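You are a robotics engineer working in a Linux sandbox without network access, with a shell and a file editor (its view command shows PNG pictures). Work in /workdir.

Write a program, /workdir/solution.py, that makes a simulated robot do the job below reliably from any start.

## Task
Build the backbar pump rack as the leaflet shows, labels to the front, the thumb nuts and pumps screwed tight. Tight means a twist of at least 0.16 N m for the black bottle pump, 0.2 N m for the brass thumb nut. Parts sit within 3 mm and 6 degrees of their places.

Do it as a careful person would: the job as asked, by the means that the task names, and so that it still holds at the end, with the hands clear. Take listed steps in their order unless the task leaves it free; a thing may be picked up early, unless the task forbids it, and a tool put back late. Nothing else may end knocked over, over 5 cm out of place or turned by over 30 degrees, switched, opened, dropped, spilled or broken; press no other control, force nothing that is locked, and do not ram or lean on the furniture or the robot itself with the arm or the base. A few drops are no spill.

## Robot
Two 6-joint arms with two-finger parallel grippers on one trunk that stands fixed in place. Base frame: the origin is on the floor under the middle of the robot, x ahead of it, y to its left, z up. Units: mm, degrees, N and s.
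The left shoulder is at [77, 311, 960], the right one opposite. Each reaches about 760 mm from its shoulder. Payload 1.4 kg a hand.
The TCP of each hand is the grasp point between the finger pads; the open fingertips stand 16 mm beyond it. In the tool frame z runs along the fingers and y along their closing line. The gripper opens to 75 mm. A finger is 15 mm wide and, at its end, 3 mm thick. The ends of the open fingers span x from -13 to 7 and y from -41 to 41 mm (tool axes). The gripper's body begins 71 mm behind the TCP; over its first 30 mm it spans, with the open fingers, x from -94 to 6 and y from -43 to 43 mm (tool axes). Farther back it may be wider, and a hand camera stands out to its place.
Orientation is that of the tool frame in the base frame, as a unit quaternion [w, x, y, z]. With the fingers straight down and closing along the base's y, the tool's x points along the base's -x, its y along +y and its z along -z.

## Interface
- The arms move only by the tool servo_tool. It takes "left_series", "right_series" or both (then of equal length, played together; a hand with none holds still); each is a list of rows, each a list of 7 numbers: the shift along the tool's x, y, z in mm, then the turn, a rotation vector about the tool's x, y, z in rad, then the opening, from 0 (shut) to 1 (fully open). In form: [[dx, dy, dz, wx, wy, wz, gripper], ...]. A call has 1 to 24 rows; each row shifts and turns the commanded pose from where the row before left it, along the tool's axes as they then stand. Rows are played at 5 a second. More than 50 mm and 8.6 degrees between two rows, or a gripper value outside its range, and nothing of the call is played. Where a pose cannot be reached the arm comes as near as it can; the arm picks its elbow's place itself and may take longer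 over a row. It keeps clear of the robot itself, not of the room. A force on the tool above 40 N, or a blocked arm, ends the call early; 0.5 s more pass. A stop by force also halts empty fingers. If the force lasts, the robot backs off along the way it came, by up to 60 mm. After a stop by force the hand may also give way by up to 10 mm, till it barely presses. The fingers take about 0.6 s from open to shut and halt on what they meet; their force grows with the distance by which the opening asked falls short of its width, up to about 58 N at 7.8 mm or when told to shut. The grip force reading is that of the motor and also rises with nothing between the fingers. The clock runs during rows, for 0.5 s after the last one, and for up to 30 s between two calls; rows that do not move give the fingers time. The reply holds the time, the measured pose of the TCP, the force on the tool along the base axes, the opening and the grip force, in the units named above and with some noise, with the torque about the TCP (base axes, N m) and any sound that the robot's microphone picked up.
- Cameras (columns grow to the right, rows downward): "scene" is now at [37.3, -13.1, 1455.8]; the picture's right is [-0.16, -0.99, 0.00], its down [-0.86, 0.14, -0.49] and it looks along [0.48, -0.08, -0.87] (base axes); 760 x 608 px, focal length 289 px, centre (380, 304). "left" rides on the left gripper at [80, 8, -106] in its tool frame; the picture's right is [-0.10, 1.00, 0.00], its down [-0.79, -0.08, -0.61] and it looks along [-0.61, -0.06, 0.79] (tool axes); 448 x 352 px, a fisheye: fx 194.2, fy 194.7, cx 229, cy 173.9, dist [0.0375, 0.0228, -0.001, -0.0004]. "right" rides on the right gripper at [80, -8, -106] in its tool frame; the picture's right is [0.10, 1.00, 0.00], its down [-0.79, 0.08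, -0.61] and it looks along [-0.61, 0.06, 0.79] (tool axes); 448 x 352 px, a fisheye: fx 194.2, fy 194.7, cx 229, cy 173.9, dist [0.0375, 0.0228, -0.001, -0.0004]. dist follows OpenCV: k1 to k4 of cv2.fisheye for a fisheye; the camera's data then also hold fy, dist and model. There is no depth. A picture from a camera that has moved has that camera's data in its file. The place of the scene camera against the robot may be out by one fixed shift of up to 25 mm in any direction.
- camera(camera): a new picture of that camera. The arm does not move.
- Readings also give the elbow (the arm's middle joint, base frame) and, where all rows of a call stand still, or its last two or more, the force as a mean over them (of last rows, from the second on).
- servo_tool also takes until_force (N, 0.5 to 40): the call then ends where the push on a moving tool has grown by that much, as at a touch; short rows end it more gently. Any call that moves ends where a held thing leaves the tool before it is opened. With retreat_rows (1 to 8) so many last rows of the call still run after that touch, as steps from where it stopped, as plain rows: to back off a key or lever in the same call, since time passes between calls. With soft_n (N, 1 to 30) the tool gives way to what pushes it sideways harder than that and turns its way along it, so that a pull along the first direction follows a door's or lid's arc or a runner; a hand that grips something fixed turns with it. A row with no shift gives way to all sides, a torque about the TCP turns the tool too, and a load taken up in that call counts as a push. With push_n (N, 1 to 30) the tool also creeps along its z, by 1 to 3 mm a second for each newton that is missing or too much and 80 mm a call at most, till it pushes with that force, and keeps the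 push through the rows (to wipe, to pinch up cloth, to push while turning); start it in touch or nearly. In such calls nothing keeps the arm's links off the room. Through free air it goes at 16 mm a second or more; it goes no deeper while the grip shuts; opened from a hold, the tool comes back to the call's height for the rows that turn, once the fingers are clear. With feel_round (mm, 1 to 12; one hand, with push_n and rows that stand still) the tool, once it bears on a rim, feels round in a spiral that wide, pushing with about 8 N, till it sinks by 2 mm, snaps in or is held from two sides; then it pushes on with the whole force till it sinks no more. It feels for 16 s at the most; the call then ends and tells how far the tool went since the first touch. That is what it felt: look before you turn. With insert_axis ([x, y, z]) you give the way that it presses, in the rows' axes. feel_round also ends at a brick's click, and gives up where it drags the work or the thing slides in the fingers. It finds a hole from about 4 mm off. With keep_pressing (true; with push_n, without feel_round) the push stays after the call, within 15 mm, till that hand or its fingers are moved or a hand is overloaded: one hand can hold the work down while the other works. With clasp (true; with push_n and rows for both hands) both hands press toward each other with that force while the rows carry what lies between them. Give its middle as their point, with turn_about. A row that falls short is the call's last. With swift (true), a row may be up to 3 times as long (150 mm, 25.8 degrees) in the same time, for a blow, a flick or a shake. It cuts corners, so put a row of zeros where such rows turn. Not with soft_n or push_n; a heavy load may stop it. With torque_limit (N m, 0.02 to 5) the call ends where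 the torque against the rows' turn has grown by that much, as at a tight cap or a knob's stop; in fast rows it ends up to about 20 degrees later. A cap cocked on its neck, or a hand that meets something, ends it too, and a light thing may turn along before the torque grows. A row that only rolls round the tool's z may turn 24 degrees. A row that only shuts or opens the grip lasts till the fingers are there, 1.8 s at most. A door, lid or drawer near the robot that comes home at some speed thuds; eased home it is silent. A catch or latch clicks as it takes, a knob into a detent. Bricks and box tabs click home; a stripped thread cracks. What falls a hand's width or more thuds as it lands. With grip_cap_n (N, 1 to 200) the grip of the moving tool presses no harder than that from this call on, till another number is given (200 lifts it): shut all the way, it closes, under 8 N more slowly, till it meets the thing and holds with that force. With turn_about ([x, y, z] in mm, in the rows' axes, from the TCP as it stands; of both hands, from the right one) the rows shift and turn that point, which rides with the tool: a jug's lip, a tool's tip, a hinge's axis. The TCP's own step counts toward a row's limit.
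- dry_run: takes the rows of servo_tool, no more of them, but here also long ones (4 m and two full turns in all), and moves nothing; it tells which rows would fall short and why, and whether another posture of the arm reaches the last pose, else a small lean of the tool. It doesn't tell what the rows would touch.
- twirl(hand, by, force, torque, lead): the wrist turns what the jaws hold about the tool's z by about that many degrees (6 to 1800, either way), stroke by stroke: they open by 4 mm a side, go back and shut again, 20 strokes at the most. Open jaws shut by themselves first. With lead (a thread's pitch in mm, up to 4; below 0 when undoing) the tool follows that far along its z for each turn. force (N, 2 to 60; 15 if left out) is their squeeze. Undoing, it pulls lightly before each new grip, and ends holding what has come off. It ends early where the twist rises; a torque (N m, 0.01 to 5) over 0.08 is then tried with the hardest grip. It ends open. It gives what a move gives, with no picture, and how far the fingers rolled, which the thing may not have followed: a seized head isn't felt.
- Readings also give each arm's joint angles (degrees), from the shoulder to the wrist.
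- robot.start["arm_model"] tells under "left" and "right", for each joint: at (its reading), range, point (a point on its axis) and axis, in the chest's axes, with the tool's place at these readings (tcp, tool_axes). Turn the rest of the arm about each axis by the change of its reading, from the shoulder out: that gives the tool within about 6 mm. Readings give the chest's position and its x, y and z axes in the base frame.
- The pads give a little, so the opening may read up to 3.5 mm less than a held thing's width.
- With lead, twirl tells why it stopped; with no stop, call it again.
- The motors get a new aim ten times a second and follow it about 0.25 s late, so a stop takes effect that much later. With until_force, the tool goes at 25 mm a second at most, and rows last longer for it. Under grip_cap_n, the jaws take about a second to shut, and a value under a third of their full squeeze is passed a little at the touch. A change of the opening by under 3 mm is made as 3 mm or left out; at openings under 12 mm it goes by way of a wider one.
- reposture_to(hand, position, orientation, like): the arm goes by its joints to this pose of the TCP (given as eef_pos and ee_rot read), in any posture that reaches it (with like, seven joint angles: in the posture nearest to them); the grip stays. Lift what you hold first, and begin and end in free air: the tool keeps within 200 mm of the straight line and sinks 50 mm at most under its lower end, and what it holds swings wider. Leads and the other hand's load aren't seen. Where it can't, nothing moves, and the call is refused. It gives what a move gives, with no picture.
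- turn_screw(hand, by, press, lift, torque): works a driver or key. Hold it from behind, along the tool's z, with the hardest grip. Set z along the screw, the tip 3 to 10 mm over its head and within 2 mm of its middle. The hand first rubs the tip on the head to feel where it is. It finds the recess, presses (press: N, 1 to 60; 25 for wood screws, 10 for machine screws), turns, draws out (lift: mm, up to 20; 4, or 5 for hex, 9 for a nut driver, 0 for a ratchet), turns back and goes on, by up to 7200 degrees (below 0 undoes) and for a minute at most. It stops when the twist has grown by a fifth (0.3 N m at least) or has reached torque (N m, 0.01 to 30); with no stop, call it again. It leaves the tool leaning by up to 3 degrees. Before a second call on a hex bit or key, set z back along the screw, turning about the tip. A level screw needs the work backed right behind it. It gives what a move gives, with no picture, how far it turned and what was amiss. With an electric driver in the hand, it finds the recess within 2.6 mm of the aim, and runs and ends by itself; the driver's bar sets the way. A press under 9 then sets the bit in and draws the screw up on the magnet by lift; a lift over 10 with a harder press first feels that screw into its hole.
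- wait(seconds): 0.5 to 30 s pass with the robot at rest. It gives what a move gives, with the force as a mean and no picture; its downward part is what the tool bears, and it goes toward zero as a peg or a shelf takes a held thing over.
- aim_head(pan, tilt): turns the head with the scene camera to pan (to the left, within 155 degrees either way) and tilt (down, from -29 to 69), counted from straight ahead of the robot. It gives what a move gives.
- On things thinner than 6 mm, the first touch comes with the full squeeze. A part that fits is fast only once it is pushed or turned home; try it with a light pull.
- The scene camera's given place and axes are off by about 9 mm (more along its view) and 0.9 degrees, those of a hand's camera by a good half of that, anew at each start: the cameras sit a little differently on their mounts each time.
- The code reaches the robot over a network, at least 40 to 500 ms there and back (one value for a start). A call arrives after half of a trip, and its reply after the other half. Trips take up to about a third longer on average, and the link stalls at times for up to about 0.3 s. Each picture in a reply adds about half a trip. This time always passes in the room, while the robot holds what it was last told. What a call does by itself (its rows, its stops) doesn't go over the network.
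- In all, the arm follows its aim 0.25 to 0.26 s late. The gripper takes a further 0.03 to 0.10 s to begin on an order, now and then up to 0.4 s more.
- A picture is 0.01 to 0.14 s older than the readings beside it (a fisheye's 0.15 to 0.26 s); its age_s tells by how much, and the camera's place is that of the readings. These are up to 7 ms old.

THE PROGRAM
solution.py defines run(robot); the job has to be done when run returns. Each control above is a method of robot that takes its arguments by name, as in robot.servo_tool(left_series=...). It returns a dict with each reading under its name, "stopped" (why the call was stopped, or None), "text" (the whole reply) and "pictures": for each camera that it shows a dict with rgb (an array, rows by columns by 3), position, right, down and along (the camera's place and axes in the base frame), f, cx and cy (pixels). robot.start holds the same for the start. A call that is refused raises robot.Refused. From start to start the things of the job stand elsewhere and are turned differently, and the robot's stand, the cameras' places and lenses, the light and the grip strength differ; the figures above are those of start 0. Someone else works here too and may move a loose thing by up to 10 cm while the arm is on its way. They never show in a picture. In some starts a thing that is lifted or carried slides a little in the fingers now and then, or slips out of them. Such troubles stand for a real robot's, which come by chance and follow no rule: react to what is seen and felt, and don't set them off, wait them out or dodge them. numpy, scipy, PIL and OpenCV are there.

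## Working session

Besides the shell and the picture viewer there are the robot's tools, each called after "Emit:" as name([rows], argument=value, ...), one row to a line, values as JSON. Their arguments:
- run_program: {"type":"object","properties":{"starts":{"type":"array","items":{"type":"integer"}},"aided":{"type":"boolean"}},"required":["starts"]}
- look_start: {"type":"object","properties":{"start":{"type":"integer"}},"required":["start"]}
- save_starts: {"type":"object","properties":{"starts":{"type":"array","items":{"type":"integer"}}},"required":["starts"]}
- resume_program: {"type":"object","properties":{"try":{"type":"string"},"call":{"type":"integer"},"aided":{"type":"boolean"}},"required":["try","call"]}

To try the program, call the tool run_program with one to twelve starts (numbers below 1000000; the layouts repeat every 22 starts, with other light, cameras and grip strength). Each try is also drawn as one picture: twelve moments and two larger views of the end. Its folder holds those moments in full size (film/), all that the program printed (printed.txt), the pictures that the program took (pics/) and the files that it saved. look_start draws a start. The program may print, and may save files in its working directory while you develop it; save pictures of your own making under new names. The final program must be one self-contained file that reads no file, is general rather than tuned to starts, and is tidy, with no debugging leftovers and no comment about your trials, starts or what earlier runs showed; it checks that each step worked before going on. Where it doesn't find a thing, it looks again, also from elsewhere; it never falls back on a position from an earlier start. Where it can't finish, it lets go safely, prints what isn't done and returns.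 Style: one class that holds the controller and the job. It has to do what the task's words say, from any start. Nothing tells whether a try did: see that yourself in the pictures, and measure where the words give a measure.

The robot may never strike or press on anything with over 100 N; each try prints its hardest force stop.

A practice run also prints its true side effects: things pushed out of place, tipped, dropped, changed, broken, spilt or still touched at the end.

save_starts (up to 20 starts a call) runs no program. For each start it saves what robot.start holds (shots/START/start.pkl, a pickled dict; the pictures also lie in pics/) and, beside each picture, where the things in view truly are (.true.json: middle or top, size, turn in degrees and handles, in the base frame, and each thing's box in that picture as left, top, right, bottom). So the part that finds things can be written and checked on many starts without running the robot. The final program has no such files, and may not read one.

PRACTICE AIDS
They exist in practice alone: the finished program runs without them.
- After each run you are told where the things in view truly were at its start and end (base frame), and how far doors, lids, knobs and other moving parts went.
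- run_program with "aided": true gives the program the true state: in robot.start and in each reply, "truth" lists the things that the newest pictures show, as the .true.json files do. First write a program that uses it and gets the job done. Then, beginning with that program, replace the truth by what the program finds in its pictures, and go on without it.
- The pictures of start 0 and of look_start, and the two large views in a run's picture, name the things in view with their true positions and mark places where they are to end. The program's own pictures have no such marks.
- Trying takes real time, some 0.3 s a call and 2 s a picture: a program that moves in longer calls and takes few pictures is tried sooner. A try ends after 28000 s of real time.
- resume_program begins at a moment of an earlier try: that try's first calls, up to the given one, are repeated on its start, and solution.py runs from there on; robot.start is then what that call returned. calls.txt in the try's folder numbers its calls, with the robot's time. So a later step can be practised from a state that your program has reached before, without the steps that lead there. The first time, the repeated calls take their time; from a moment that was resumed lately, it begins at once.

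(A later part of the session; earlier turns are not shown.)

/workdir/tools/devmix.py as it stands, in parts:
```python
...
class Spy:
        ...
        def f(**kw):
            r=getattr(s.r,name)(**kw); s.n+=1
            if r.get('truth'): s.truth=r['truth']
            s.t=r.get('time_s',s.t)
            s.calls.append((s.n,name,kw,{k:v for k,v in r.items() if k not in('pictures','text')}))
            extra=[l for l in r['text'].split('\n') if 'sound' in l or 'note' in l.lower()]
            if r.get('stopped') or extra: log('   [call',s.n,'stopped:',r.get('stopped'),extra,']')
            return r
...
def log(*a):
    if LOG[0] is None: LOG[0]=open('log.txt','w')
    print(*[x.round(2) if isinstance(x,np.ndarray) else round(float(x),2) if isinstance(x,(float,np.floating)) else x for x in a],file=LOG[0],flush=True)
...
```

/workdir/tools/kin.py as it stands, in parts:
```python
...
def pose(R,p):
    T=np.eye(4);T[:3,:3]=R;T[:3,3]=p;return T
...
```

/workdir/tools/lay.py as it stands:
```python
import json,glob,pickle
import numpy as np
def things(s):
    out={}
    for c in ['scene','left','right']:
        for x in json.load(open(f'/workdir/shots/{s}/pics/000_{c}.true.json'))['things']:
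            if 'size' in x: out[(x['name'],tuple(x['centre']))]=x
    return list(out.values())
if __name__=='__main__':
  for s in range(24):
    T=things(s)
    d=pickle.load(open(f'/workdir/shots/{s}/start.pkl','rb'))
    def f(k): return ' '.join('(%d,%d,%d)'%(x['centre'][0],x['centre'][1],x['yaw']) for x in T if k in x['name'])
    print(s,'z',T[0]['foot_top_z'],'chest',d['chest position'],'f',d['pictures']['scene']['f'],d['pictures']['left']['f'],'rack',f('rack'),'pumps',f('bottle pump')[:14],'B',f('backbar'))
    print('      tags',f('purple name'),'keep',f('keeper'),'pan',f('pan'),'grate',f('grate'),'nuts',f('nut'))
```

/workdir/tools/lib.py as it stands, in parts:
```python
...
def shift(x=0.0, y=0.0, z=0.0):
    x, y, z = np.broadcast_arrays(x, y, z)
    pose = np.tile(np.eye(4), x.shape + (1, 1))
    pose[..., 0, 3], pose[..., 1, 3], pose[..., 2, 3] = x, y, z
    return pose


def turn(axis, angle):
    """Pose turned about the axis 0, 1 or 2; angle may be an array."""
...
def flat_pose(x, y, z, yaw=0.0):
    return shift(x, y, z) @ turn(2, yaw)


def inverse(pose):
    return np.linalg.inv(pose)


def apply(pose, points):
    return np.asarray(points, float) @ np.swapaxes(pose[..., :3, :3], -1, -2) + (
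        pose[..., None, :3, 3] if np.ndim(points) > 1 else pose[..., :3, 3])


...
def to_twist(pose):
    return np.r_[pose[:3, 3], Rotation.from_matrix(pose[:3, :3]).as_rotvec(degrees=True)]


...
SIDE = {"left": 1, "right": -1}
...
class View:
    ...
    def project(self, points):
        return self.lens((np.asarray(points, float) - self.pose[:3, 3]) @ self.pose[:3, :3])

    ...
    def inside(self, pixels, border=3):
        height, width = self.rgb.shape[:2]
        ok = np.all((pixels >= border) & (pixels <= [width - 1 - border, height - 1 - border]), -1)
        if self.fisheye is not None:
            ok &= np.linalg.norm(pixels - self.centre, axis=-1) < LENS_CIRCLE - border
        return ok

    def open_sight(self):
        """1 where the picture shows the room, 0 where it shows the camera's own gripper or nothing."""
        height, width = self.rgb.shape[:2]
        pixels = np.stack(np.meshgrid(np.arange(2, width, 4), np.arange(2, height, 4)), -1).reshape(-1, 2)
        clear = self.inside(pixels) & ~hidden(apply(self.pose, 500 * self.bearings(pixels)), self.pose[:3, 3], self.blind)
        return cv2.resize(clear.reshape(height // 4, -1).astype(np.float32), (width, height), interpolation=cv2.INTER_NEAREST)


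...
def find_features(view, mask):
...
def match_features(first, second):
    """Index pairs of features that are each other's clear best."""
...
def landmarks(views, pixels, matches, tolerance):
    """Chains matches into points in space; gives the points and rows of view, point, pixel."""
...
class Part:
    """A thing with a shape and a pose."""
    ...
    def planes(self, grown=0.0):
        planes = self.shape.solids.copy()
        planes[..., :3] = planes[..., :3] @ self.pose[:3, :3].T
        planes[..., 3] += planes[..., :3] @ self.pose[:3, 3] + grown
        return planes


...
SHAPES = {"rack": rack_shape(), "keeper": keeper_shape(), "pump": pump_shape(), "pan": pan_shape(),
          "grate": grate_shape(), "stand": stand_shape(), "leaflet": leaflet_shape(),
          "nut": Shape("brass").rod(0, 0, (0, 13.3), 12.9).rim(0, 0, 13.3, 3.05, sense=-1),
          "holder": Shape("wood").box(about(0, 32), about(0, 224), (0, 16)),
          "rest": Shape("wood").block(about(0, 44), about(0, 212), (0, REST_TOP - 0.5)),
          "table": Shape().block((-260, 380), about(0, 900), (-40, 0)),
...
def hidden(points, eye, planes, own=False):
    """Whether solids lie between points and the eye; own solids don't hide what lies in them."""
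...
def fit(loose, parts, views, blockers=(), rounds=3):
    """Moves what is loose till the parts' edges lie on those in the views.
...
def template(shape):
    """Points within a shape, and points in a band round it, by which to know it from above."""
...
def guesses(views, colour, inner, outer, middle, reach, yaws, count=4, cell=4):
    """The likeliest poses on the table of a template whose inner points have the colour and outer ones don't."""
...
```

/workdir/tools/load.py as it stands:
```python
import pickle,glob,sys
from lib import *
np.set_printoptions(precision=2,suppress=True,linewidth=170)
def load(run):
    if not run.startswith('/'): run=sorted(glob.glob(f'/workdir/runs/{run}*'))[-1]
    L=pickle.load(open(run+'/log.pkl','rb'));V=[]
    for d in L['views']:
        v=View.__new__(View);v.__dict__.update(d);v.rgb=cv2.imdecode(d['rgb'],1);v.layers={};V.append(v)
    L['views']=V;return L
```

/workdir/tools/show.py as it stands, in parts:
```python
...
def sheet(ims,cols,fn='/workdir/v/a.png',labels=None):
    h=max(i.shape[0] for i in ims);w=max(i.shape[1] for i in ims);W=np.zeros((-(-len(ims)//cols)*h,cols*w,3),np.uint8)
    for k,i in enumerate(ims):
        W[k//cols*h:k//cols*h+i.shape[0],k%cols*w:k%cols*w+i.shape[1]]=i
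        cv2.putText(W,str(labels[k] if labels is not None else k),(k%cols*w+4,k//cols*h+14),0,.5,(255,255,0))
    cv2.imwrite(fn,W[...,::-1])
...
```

View /workdir/v/a.png

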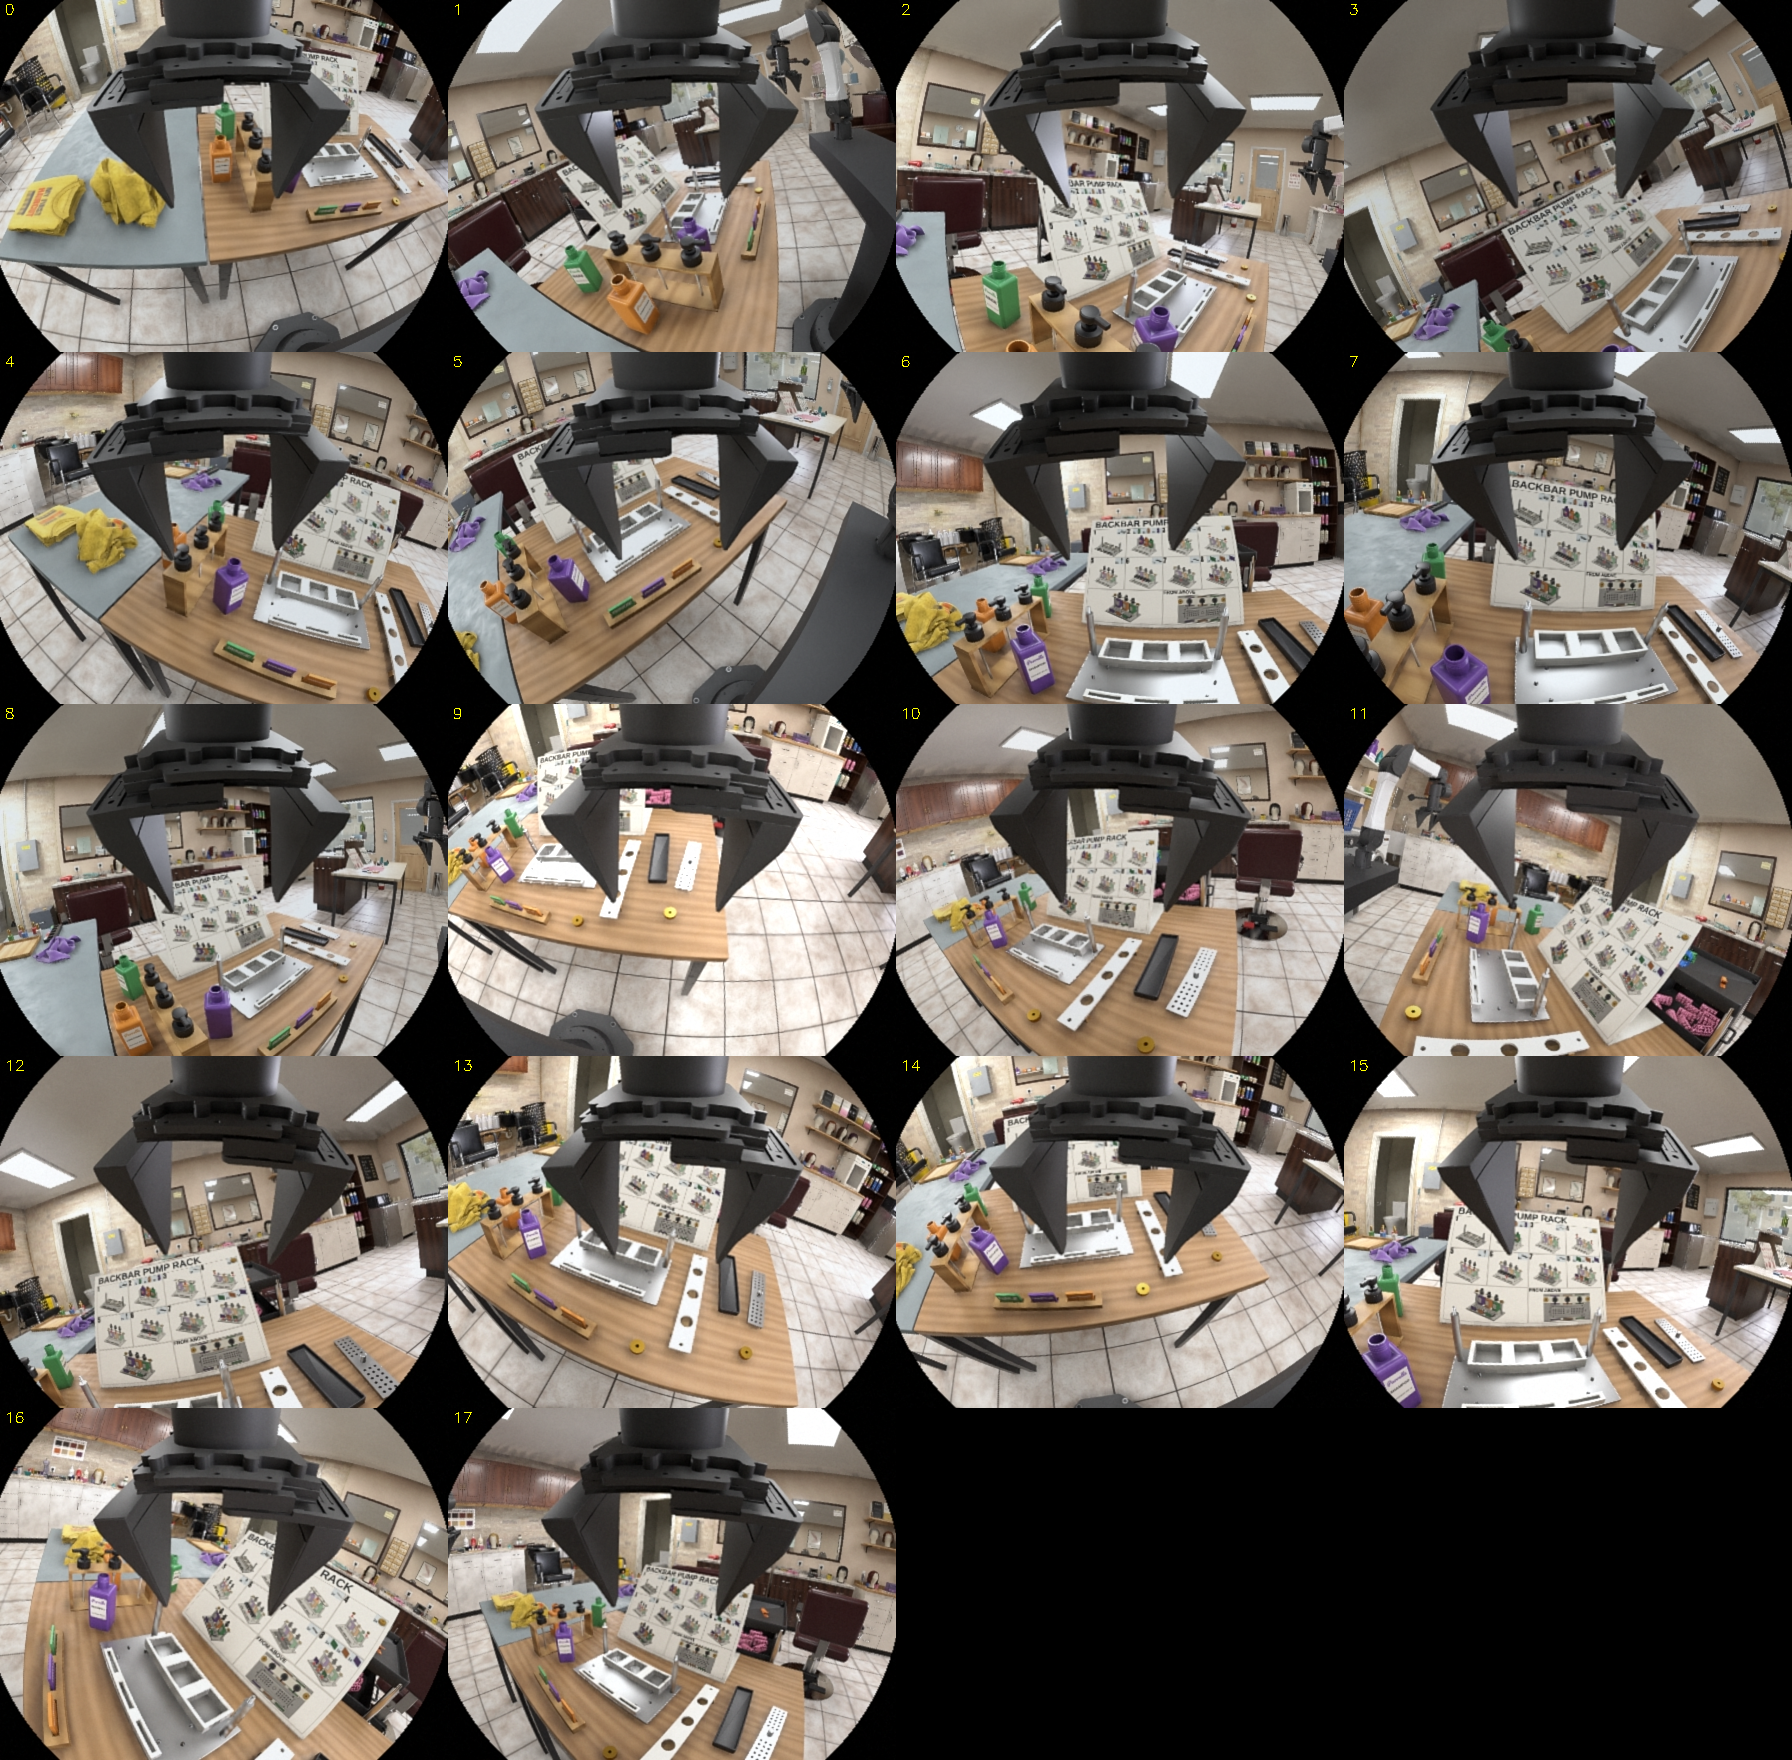

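```bash
cd /workdir
cat > tools/s2.py <<'E'
from show import *
import sys,time
L=load(sys.argv[1]);V=L['views'][1:]
rack=Part('rack',SHAPES['rack'],np.eye(4))
t=time.time()
inner,outer=template(SHAPES['rack'])
inner=np.array([(x,y,8) for x in np.linspace(-68,68,6) for y in np.linspace(-128,128,10)])
outer=np.array([(x,y,8) for x in np.linspace(-68,68,10) for y in (-146,146)]+[(x,y,8) for x in (-88,110) for y in np.linspace(-128,128,16)])
g=guesses(V,'grey',inner,outer,(0,0),(60,60),np.arange(-12,13,2),count=1,cell=3)
print([(s,to_twist(p)) for s,p in g],time.time()-t)
rack.pose=g[0][1]
for sp in ([4,4,5,.5,.5,1.5],[1,1,1,.5,.5,.5]):
    print(fit([([rack],rack.pose,sp)],[rack],V),to_twist(rack.pose),time.time()-t)
F=inverse(rack.pose)
for v in V: v.pose=F@v.pose
for h in SIDE:
    r=Part('rack',SHAPES['rack'],np.eye(4));print(h,fit([([r],r.pose,[1,1,1,.5,.5,.5])],[r],[v for v in V if v.hand==h]),to_twist(r.pose))
for name,z,yaws in (('keeper',14.7,np.arange(0,180,5)),('pan',0,np.arange(0,180,5)),('grate',0,np.arange(0,180,5)),('nut',0,[0]),('purple bottle',0,[0,22,45,67]),('orange bottle',0,[0,22,45,67]),('green bottle',0,[0,22,45,67]),('pump',103,np.arange(0,360,45)),('purple tag',4.6,np.arange(0,180,15)),('orange tag',4.6,np.arange(0,180,15)),('green tag',4.6,np.arange(0,180,15))):
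    t=time.time();S=SHAPES[name];i,o=template(S)
    g=guesses(V,S.colour,i+[0,0,z],o+[0,0,z],(40,0),(280,440),yaws,count=5)
    print(name,round(time.time()-t,2))
    for s,p in g:
        P=Part(name,S,p@shift(z=z));sh,c,d=fit([([P],P.pose,[3,3,1,0,0,15 if len(yaws)<13 else 3])],[P],V,[Part('rack',SHAPES['rack'],np.eye(4))])
        print('   ',round(s,2),to_twist(p)[[0,1,5]],sh,c,to_twist(P.pose)[[0,1,2,5]])
E
cd tools; python3 s2.py 011_start0
```

```text
[(np.float32(0.6929295), array([-21.,  -9.,   0.,   0.,   0.,   0.]))] 0.32675814628601074
(array([0.79]), array([7231.54]), array([0.07, 0.05, 0.08, 0.04, 0.06, 0.03])) [-14.7   -7.38  -8.33  -0.04   1.02  -0.28] 0.7174572944641113
(array([0.79]), array([7232.57]), array([0.08, 0.05, 0.07, 0.04, 0.06, 0.03])) [-14.71  -7.38  -8.34  -0.04   1.05  -0.28] 1.0316946506500244
left (array([0.77]), array([3713.82]), array([0.13, 0.09, 0.13, 0.06, 0.08, 0.05])) [-0.14  0.02  0.07 -0.06  0.06 -0.04]
right (array([0.81]), array([3527.71]), array([0.11, 0.08, 0.12, 0.06, 0.09, 0.05])) [ 0.08  0.03 -0.02  0.06 -0.03  0.02]
keeper 0.39
    0.41 [ -28. -200.   90.] [0.88] [2284.12] [ -25.8  -203.21   13.07   88.97]
    0.34 [ 68. -20.   0.] [0.35] [354.99] [ 62.4  -28.22  15.82   0.15]
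    0.32 [68.  8.  0.] [0.41] [396.1] [63.66 13.12 14.69 -0.05]
    0.31 [ -56. -204.   90.] [0.4] [955.56] [ -51.98 -202.75   13.62   89.  ]
    0.29 [  12. -204.   90.] [0.41] [1144.02] [  20.16 -204.06   13.69   88.93]
pan 0.39
    0.48 [  56. -288.   95.] [0.87] [746.82] [  57.37 -289.26   -1.69   92.49]
    0.4 [  84. -288.   95.] [0.49] [461.89] [  83.41 -288.09   -1.64   92.47]
    0.36 [ 112. -288.   90.] [0.41] [404.82] [ 112.23 -286.84   -1.58   92.49]
    0.32 [  28. -292.   95.] [0.62] [527.34] [  39.03 -290.05   -1.55   92.46]
    0.3 [ 140. -288.   90.] [0.34] [342.08] [ 139.14 -285.7    -1.57   92.43]
grate 0.39
    0.47 [  52. -284.   90.] [0.36] [442.5] [  55.5  -285.82   -3.36   93.34]
    0.38 [ -68. -200.   90.] [0.5] [547.11] [ -66.64 -202.5     5.91   89.01]
    0.37 [  80. -284.   90.] [0.24] [306.92] [  81.78 -282.99   -1.84   92.43]
    0.35 [  24. -284.   90.] [0.25] [293.63] [  19.5  -286.85    2.97   92.5 ]
    0.32 [  28. -204.   90.] [0.56] [756.81] [  16.41 -204.05    5.74   88.94]
nut 0.3
    0.65 [-176. -128.    0.] [0.65] [377.84] [-174.55 -128.49   -0.4     0.01]
    0.58 [-132. -332.    0.] [0.54] [266.87] [-131.03 -333.22   -0.14   -0.  ]
    0.39 [ -48. -196.    0.] [0.14] [107.82] [ -47.69 -195.72    1.76   -0.01]
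    0.39 [  28. -196.    0.] [0.14] [127.22] [  24.85 -196.89    1.82   -0.07]
    0.39 [  80. -200.    0.] [0.17] [145.47] [  84.6  -198.44    1.89    0.04]
purple bottle 0.64
    0.33 [-52. 200.  45.] [0.67] [1006.33] [-57.05 198.84  -1.15  57.48]
    0.19 [-36. 228.   0.] [0.13] [201.75] [-39.92 228.79  -0.67 -28.89]
    0.18 [-80. 204.   0.] [0.15] [228.52] [-78.38 201.44  -0.93  14.15]
    0.17 [-180.   68.   45.] [0.03] [47.23] [-181.91   69.52    0.06   36.56]
    0.12 [ -8. 236.  45.] [0.06] [87.39] [ -8.7  236.17   0.65  31.31]
orange bottle 0.63
    0.19 [  4. 368.  45.] [0.25] [349.54] [ -3.36 362.56  -1.55   6.99]
    0.1 [ 32. 380.  22.] [0.05] [76.04] [ 31.73 379.44  -0.66  25.2 ]
    0.1 [-188.   -4.   45.] [0.03] [44.1] [-188.51   -1.78   -0.09   41.17]
    0.1 [-24. 364.  22.] [0.11] [148.83] [-21.91 362.33  -0.17   1.56]
    0.08 [ 36. 348.  67.] [0.04] [58.24] [ 37.98 350.65  -0.33  67.92]
green bottle 0.63
    0.34 [176. 324.   0.] [0.59] [989.59] [174.66 325.75  -1.18  23.98]
    0.2 [204. 332.   0.] [0.17] [285.17] [195.33 327.89  -1.41  -2.73]
    0.16 [148. 320.  45.] [0.22] [368.76] [149.13 316.1    0.12  19.91]
    0.11 [-172.  140.   45.] [0.03] [42.16] [-172.1   140.65    0.32   39.39]
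    0.1 [232. 312.  67.] [0.07] [107.62] [226.   310.58  -0.25  64.74]
pump 0.44
    0.58 [-92. 284. -45.] [0.49] [776.43] [-90.59 283.58 102.4  -14.52]
    0.54 [ 60. 284. 135.] [0.5] [993.38] [ 59.84 283.9  102.34 128.29]
    0.54 [-20. 284. -45.] [0.51] [953.78] [-15.14 283.95 102.19 -19.43]
    0.21 [ 256. -248.  -45.] [0.15] [256.6] [ 254.02 -250.3   104.78  -57.13]
    0.19 [-240.  384.  -90.] [0.05] [40.76] [-241.07  383.15  102.56  -91.9 ]
purple tag 0.42
    0.5 [-168.   64.    0.] [0.42] [334.61] [-170.52   66.72    4.51   -5.06]
    0.41 [-68. 180.  45.] [0.35] [283.95] [-68.6  179.9    0.62  56.09]
    0.26 [-68. 208. 135.] [0.25] [192.16] [-73.05 210.07   3.49 143.26]
    0.22 [-168.   92.    0.] [0.24] [188.44] [-168.79   91.22    4.45   -1.74]
    0.17 [-172.   36.  165.] [0.21] [165.64] [-172.45   39.98    3.77  173.54]
orange tag 0.42
    0.39 [-176.   -8.    0.] [0.28] [224.27] [-176.25   -4.8     5.34   -5.3 ]
    0.29 [-24. 360.   0.] [0.14] [112.05] [-25.11 360.48   4.6   -5.8 ]
    0.18 [-172.   20.    0.] [0.14] [109.11] [-173.91   22.39    4.91   -3.38]
    0.17 [-176.  -36.    0.] [0.13] [97.2] [-176.33  -34.71    5.07    4.68]
    0.12 [-28. 332. 165.] [0.07] [57.56] [-30.35 332.11   4.15 156.12]
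green tag 0.41
    0.28 [-160.  136.    0.] [0.25] [186.] [-164.44  138.39    4.62   -4.92]
    0.22 [176. 308. 120.] [0.22] [215.34] [184.03 308.56   3.84 120.07]
    0.15 [152. 344. 105.] [0.09] [80.93] [155.19 341.83   4.   118.93]
    0.13 [-160.  164.    0.] [0.15] [104.16] [-162.64  160.22    4.32   -3.12]
    0.11 [180. 348.  90.] [0.13] [124.93] [180.67 347.42   3.96  94.65]
```

```bash
cd /workdir; cat > tools/s3.py <<'E'
from show import *
import sys,time,json
from lay import things
# colour statistics from the start pictures of all saved starts (hand and scene cameras) using true boxes is too rough; use tour views
import matplotlib
E
python3 -c "import matplotlib" ; cat tools/plot.py; cat > tools/s3.py <<'E'
from show import *
import sys,time
def truth_frame(L):
    T={}
    for v in L['views']:
        for t in v.truth: 
            if 'size' in t: T[(t['name'],tuple(t['centre']))]=t
    T=list(T.values())
    P=sorted([t for t in T if 'bottle pump' in t['name']],key=lambda t:t['centre'][0])
    yaw=P[0]['yaw']+90
    F=flat_pose(*P[1]['centre'][:2],740,yaw)@shift(15.5,-283.5)
    out={}
    for t in T:
        p=inverse(F)@flat_pose(*t['centre'][:2],740,t['yaw']+90);out.setdefault(t['name'],[]).append(p)
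    return out
if __name__=='__main__':
  ims=[]
  for run in sys.argv[1:]:
    L=load(run);V=L['views'][1:];T=truth_frame(L)
    rack=Part('rack',SHAPES['rack'],np.eye(4))
    for sp in ([15,10,8,.5,.7,2],[2,2,2,.5,.5,.5]): fit([([rack],rack.pose,sp)],[rack],V)
    for v in V: v.pose=inverse(rack.pose)@v.pose
    P={k:Part(k,SHAPES[k],T[n][0]) for k,n in (('purple bottle','purple backbar bottle'),('orange bottle','orange backbar bottle'),('green bottle','green backbar bottle'),('nut','brass thumb nut'),('pan','black drip pan'),('grate','steel drip grate'))}
    B=list(P.values())+[Part('s',SHAPES['stand'],shift(-15.5,283.5)@turn(2,90)@turn(2,90)),Part('r',SHAPES['rack'],np.eye(4))]
    rng=np.random.default_rng(0);S={}
    u=lambda a,b,n=60:rng.uniform(a,b,n)
    face=np.r_[np.c_[23.5+0*u(0,1),u(-18,18),u(10,90)],np.c_[u(-18,18),23.5+0*u(0,1),u(10,90)],np.c_[u(-18,18),-23.5+0*u(0,1),u(10,90)]]
    a=u(0,6.3);r=u(5,10)
    pts={k:apply(P[k].pose,face) for k in P if 'bottle' in k}
    pts['nut']=apply(P['nut'].pose,np.c_[r*np.cos(a),r*np.sin(a),13.6+0*a])
    pts['wood']=np.c_[u(-125,-95,200),u(-120,120,200),4+0*u(0,1,200)]
    pts['pan']=apply(P['pan'].pose,np.c_[u(-15,15),u(-80,80),17+0*a])
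    pts['rack']=np.c_[u(-40,0),u(-80,80),7+0*a]
    im=np.full((600,600,3),255,np.uint8)
    for g in np.arange(-1.5,1.6,.5): 
        c=int(300+g*190);im[c]=220;im[:,c]=220
    for k,col in (('wood',(120,70,20)),('purple bottle',(160,0,200)),('orange bottle',(255,100,0)),('green bottle',(0,160,0)),('nut',(200,200,0)),('pan',(0,0,0)),('rack',(0,160,255))):
        for v in V:
            p=pts[k];ok=v.inside(v.project(p))&~hidden(p,v.pose[:3,3],np.concatenate([b.planes(-.2) for b in B]+[v.blind]))
            uv=v.project(p[ok]).round().astype(int);c=np.log(v.rgb[uv[:,1],uv[:,0]]+6.)
            for w,cl in zip(c[:,0]-c[:,1],c[:,2]-c[:,1]): cv2.circle(im,(int(300+w*190),int(300-cl*190)),1,col,-1)
    ims.append(im)
  sheet(ims,3)
E
cd tools; rm -f ../v/a.png; python3 s3.py 011_start0 011_start5 011_start18
```

```text
import numpy as np,cv2
def plots(fn,items,cols=3,w=520,h=330):
    W=np.full((-(-len(items)//cols)*h,cols*w,3),255,np.uint8)
    C=[(200,0,0),(0,0,220),(0,150,0),(0,150,200),(150,0,150),(0,0,0)]
    for k,(title,series) in enumerate(items):
        im=W[k//cols*h:(k//cols+1)*h,k%cols*w:(k%cols+1)*w]
        xs=np.concatenate([s[0] for s in series]);ys=np.concatenate([s[1] for s in series])
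        x0,x1,y0,y1=xs.min(),xs.max()+1e-9,ys.min(),ys.max()+1e-9
        f=lambda x,y:(int(50+(x-x0)/(x1-x0)*(w-60)),int(h-22-(y-y0)/(y1-y0)*(h-45)))
        for t in np.linspace(0,1,5):
            y=y0+t*(y1-y0);x=x0+t*(x1-x0)
            cv2.line(im,f(x0,y),f(x1,y),(230,)*3);cv2.putText(im,'%.2f'%y,(2,f(x0,y)[1]+4),0,.38,0)
            cv2.putText(im,'%.1f'%x,(f(x,y0)[0]-18,h-5),0,.38,0)
        cv2.line(im,f(x0,0),f(x1,0),(120,)*3);cv2.putText(im,title,(60,14),0,.45,0)
        for c,s in zip(C*5,series):
            P=[f(*p) for p in zip(s[0],s[1])]
            for p in P: cv2.circle(im,p,2,c,-1)
            if len(s)>2: cv2.polylines(im,[np.array(P)],False,c)
    cv2.imwrite(fn,W)Traceback (most recent call last):
  File "<string>", line 1, in <module>
    import matplotlib
ModuleNotFoundError: No module named 'matplotlib'
```

View /workdir/v/a.png

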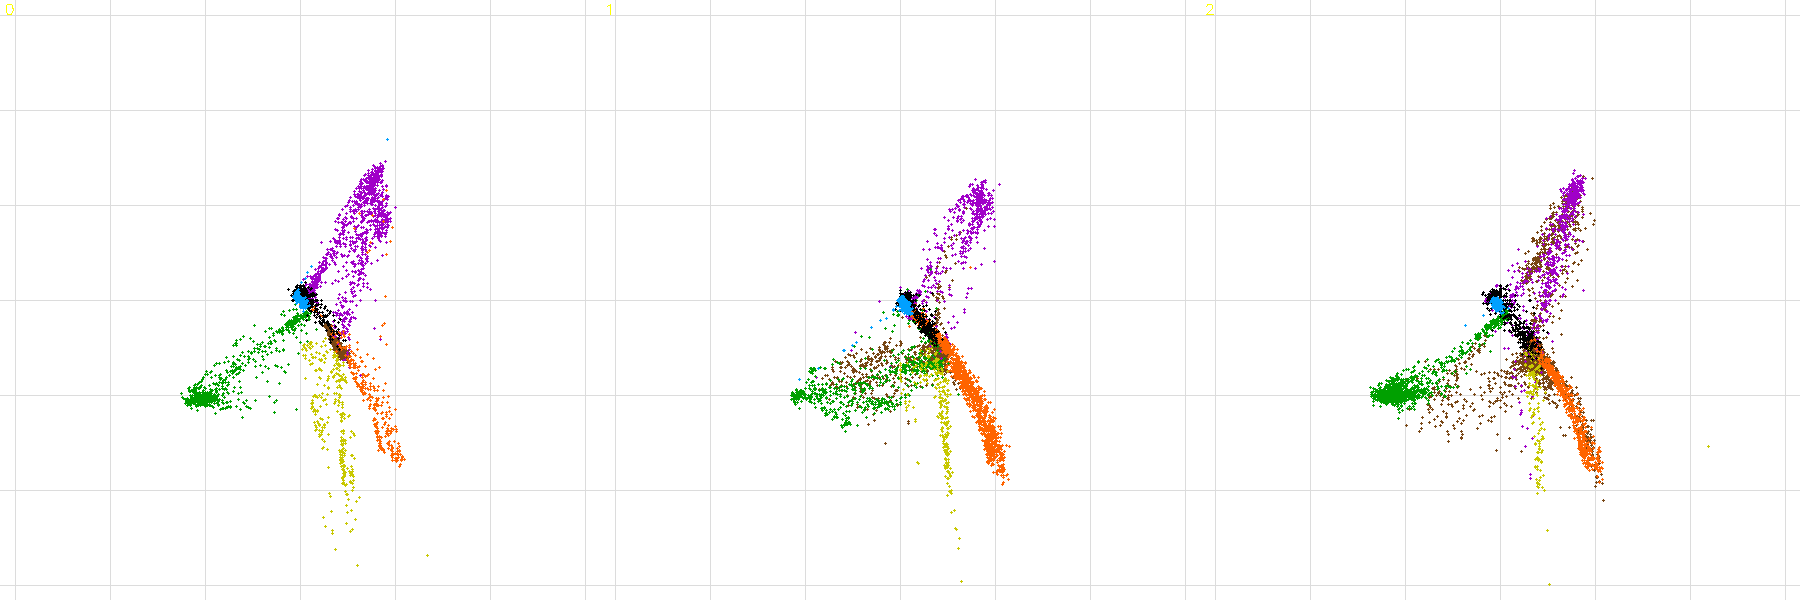

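```bash
cd /workdir; cat > tools/s4.py <<'E'
from s3 import *
ims=[]
for run in ('011_start0','011_start5','011_start18'):
    L=load(run);V=L['views'][1:];T=truth_frame(L)
    rack=Part('rack',SHAPES['rack'],np.eye(4))
    for sp in ([15,10,8,.5,.7,2],[2,2,2,.5,.5,.5]): fit([([rack],rack.pose,sp)],[rack],V)
    for v in V: v.pose=inverse(rack.pose)@v.pose
    features = [find_features(view, ndimage.binary_erosion(view.open_sight(), iterations=3)) for view in V]
    matches = {(i, j): match_features(features[i][1], features[j][1]) for i, j in itertools.combinations(range(len(V)), 2) if V[i].pose[:3, 2] @ V[j].pose[:3, 2] > 0.5}
    P,*_=landmarks(V,[f[0] for f in features],matches,.004)
    Q=P[(P[:,0]>100)&(P[:,0]<400)&(np.abs(P[:,1])<300)&(P[:,2]>15)&(P[:,2]<330)]
    w=np.ones(len(Q));A=np.c_[np.ones(len(Q)),Q[:,1:]]
    for k in range(30):
        c=np.linalg.lstsq(A*w[:,None],Q[:,0]*w,rcond=None)[0];w=1/np.hypot(1,(A@c-Q[:,0])/2)
    yaw=-np.degrees(np.arctan(c[1]));lean=np.degrees(np.arctan(c[2]*np.cos(np.radians(yaw))))
    print(len(Q),c,yaw,lean,(w>.5).sum())
    F=flat_pose(c[0],0,0,yaw)@turn(1,lean)
    a=np.arange(330,-30,-.7);b=np.arange(290,-290,-.7)
    G=apply(F,np.stack(np.broadcast_arrays(0.,b[None],a[:,None]),-1).reshape(-1,3)).reshape(len(a),len(b),3)
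    S=[]
    for v in V:
        uv=v.project(G).astype(np.float32);ok=cv2.remap(v.open_sight(),uv,None,0)
        S.append(np.where(ok[...,None]>0,cv2.remap(v.rgb,uv,None,1).astype(np.float32),np.nan))
    im=np.nan_to_num(np.nanmedian(S,0)).astype(np.uint8)
    for k in range(-250,290,50): c_=int((290-k)/.7);im[::8,c_]=(255,0,0);cv2.putText(im,str(k),(c_,12),0,.4,(255,0,0))
    for k in range(0,330,50): r=int((330-k)/.7);im[r,::8]=(255,0,0);cv2.putText(im,str(k),(0,r),0,.4,(255,0,0))
    ims.append(im)
v=V[16];ims.append(pin(v,(200,-200,100),size=500,span=500)[0])
sheet(ims,2)
E
cd tools; rm -f ../v/a.png; python3 s4.py 2>&1 | grep -v -i warn
```

```text
226 [155.72   0.     0.58] -0.24173715649871996 30.085914364368307 206
233 [136.44  -0.02   0.58] 1.2834392819082883 29.92930659548641 210
240 [135.61  -0.01   0.58] 0.733603518398447 30.04164820258327 216
```

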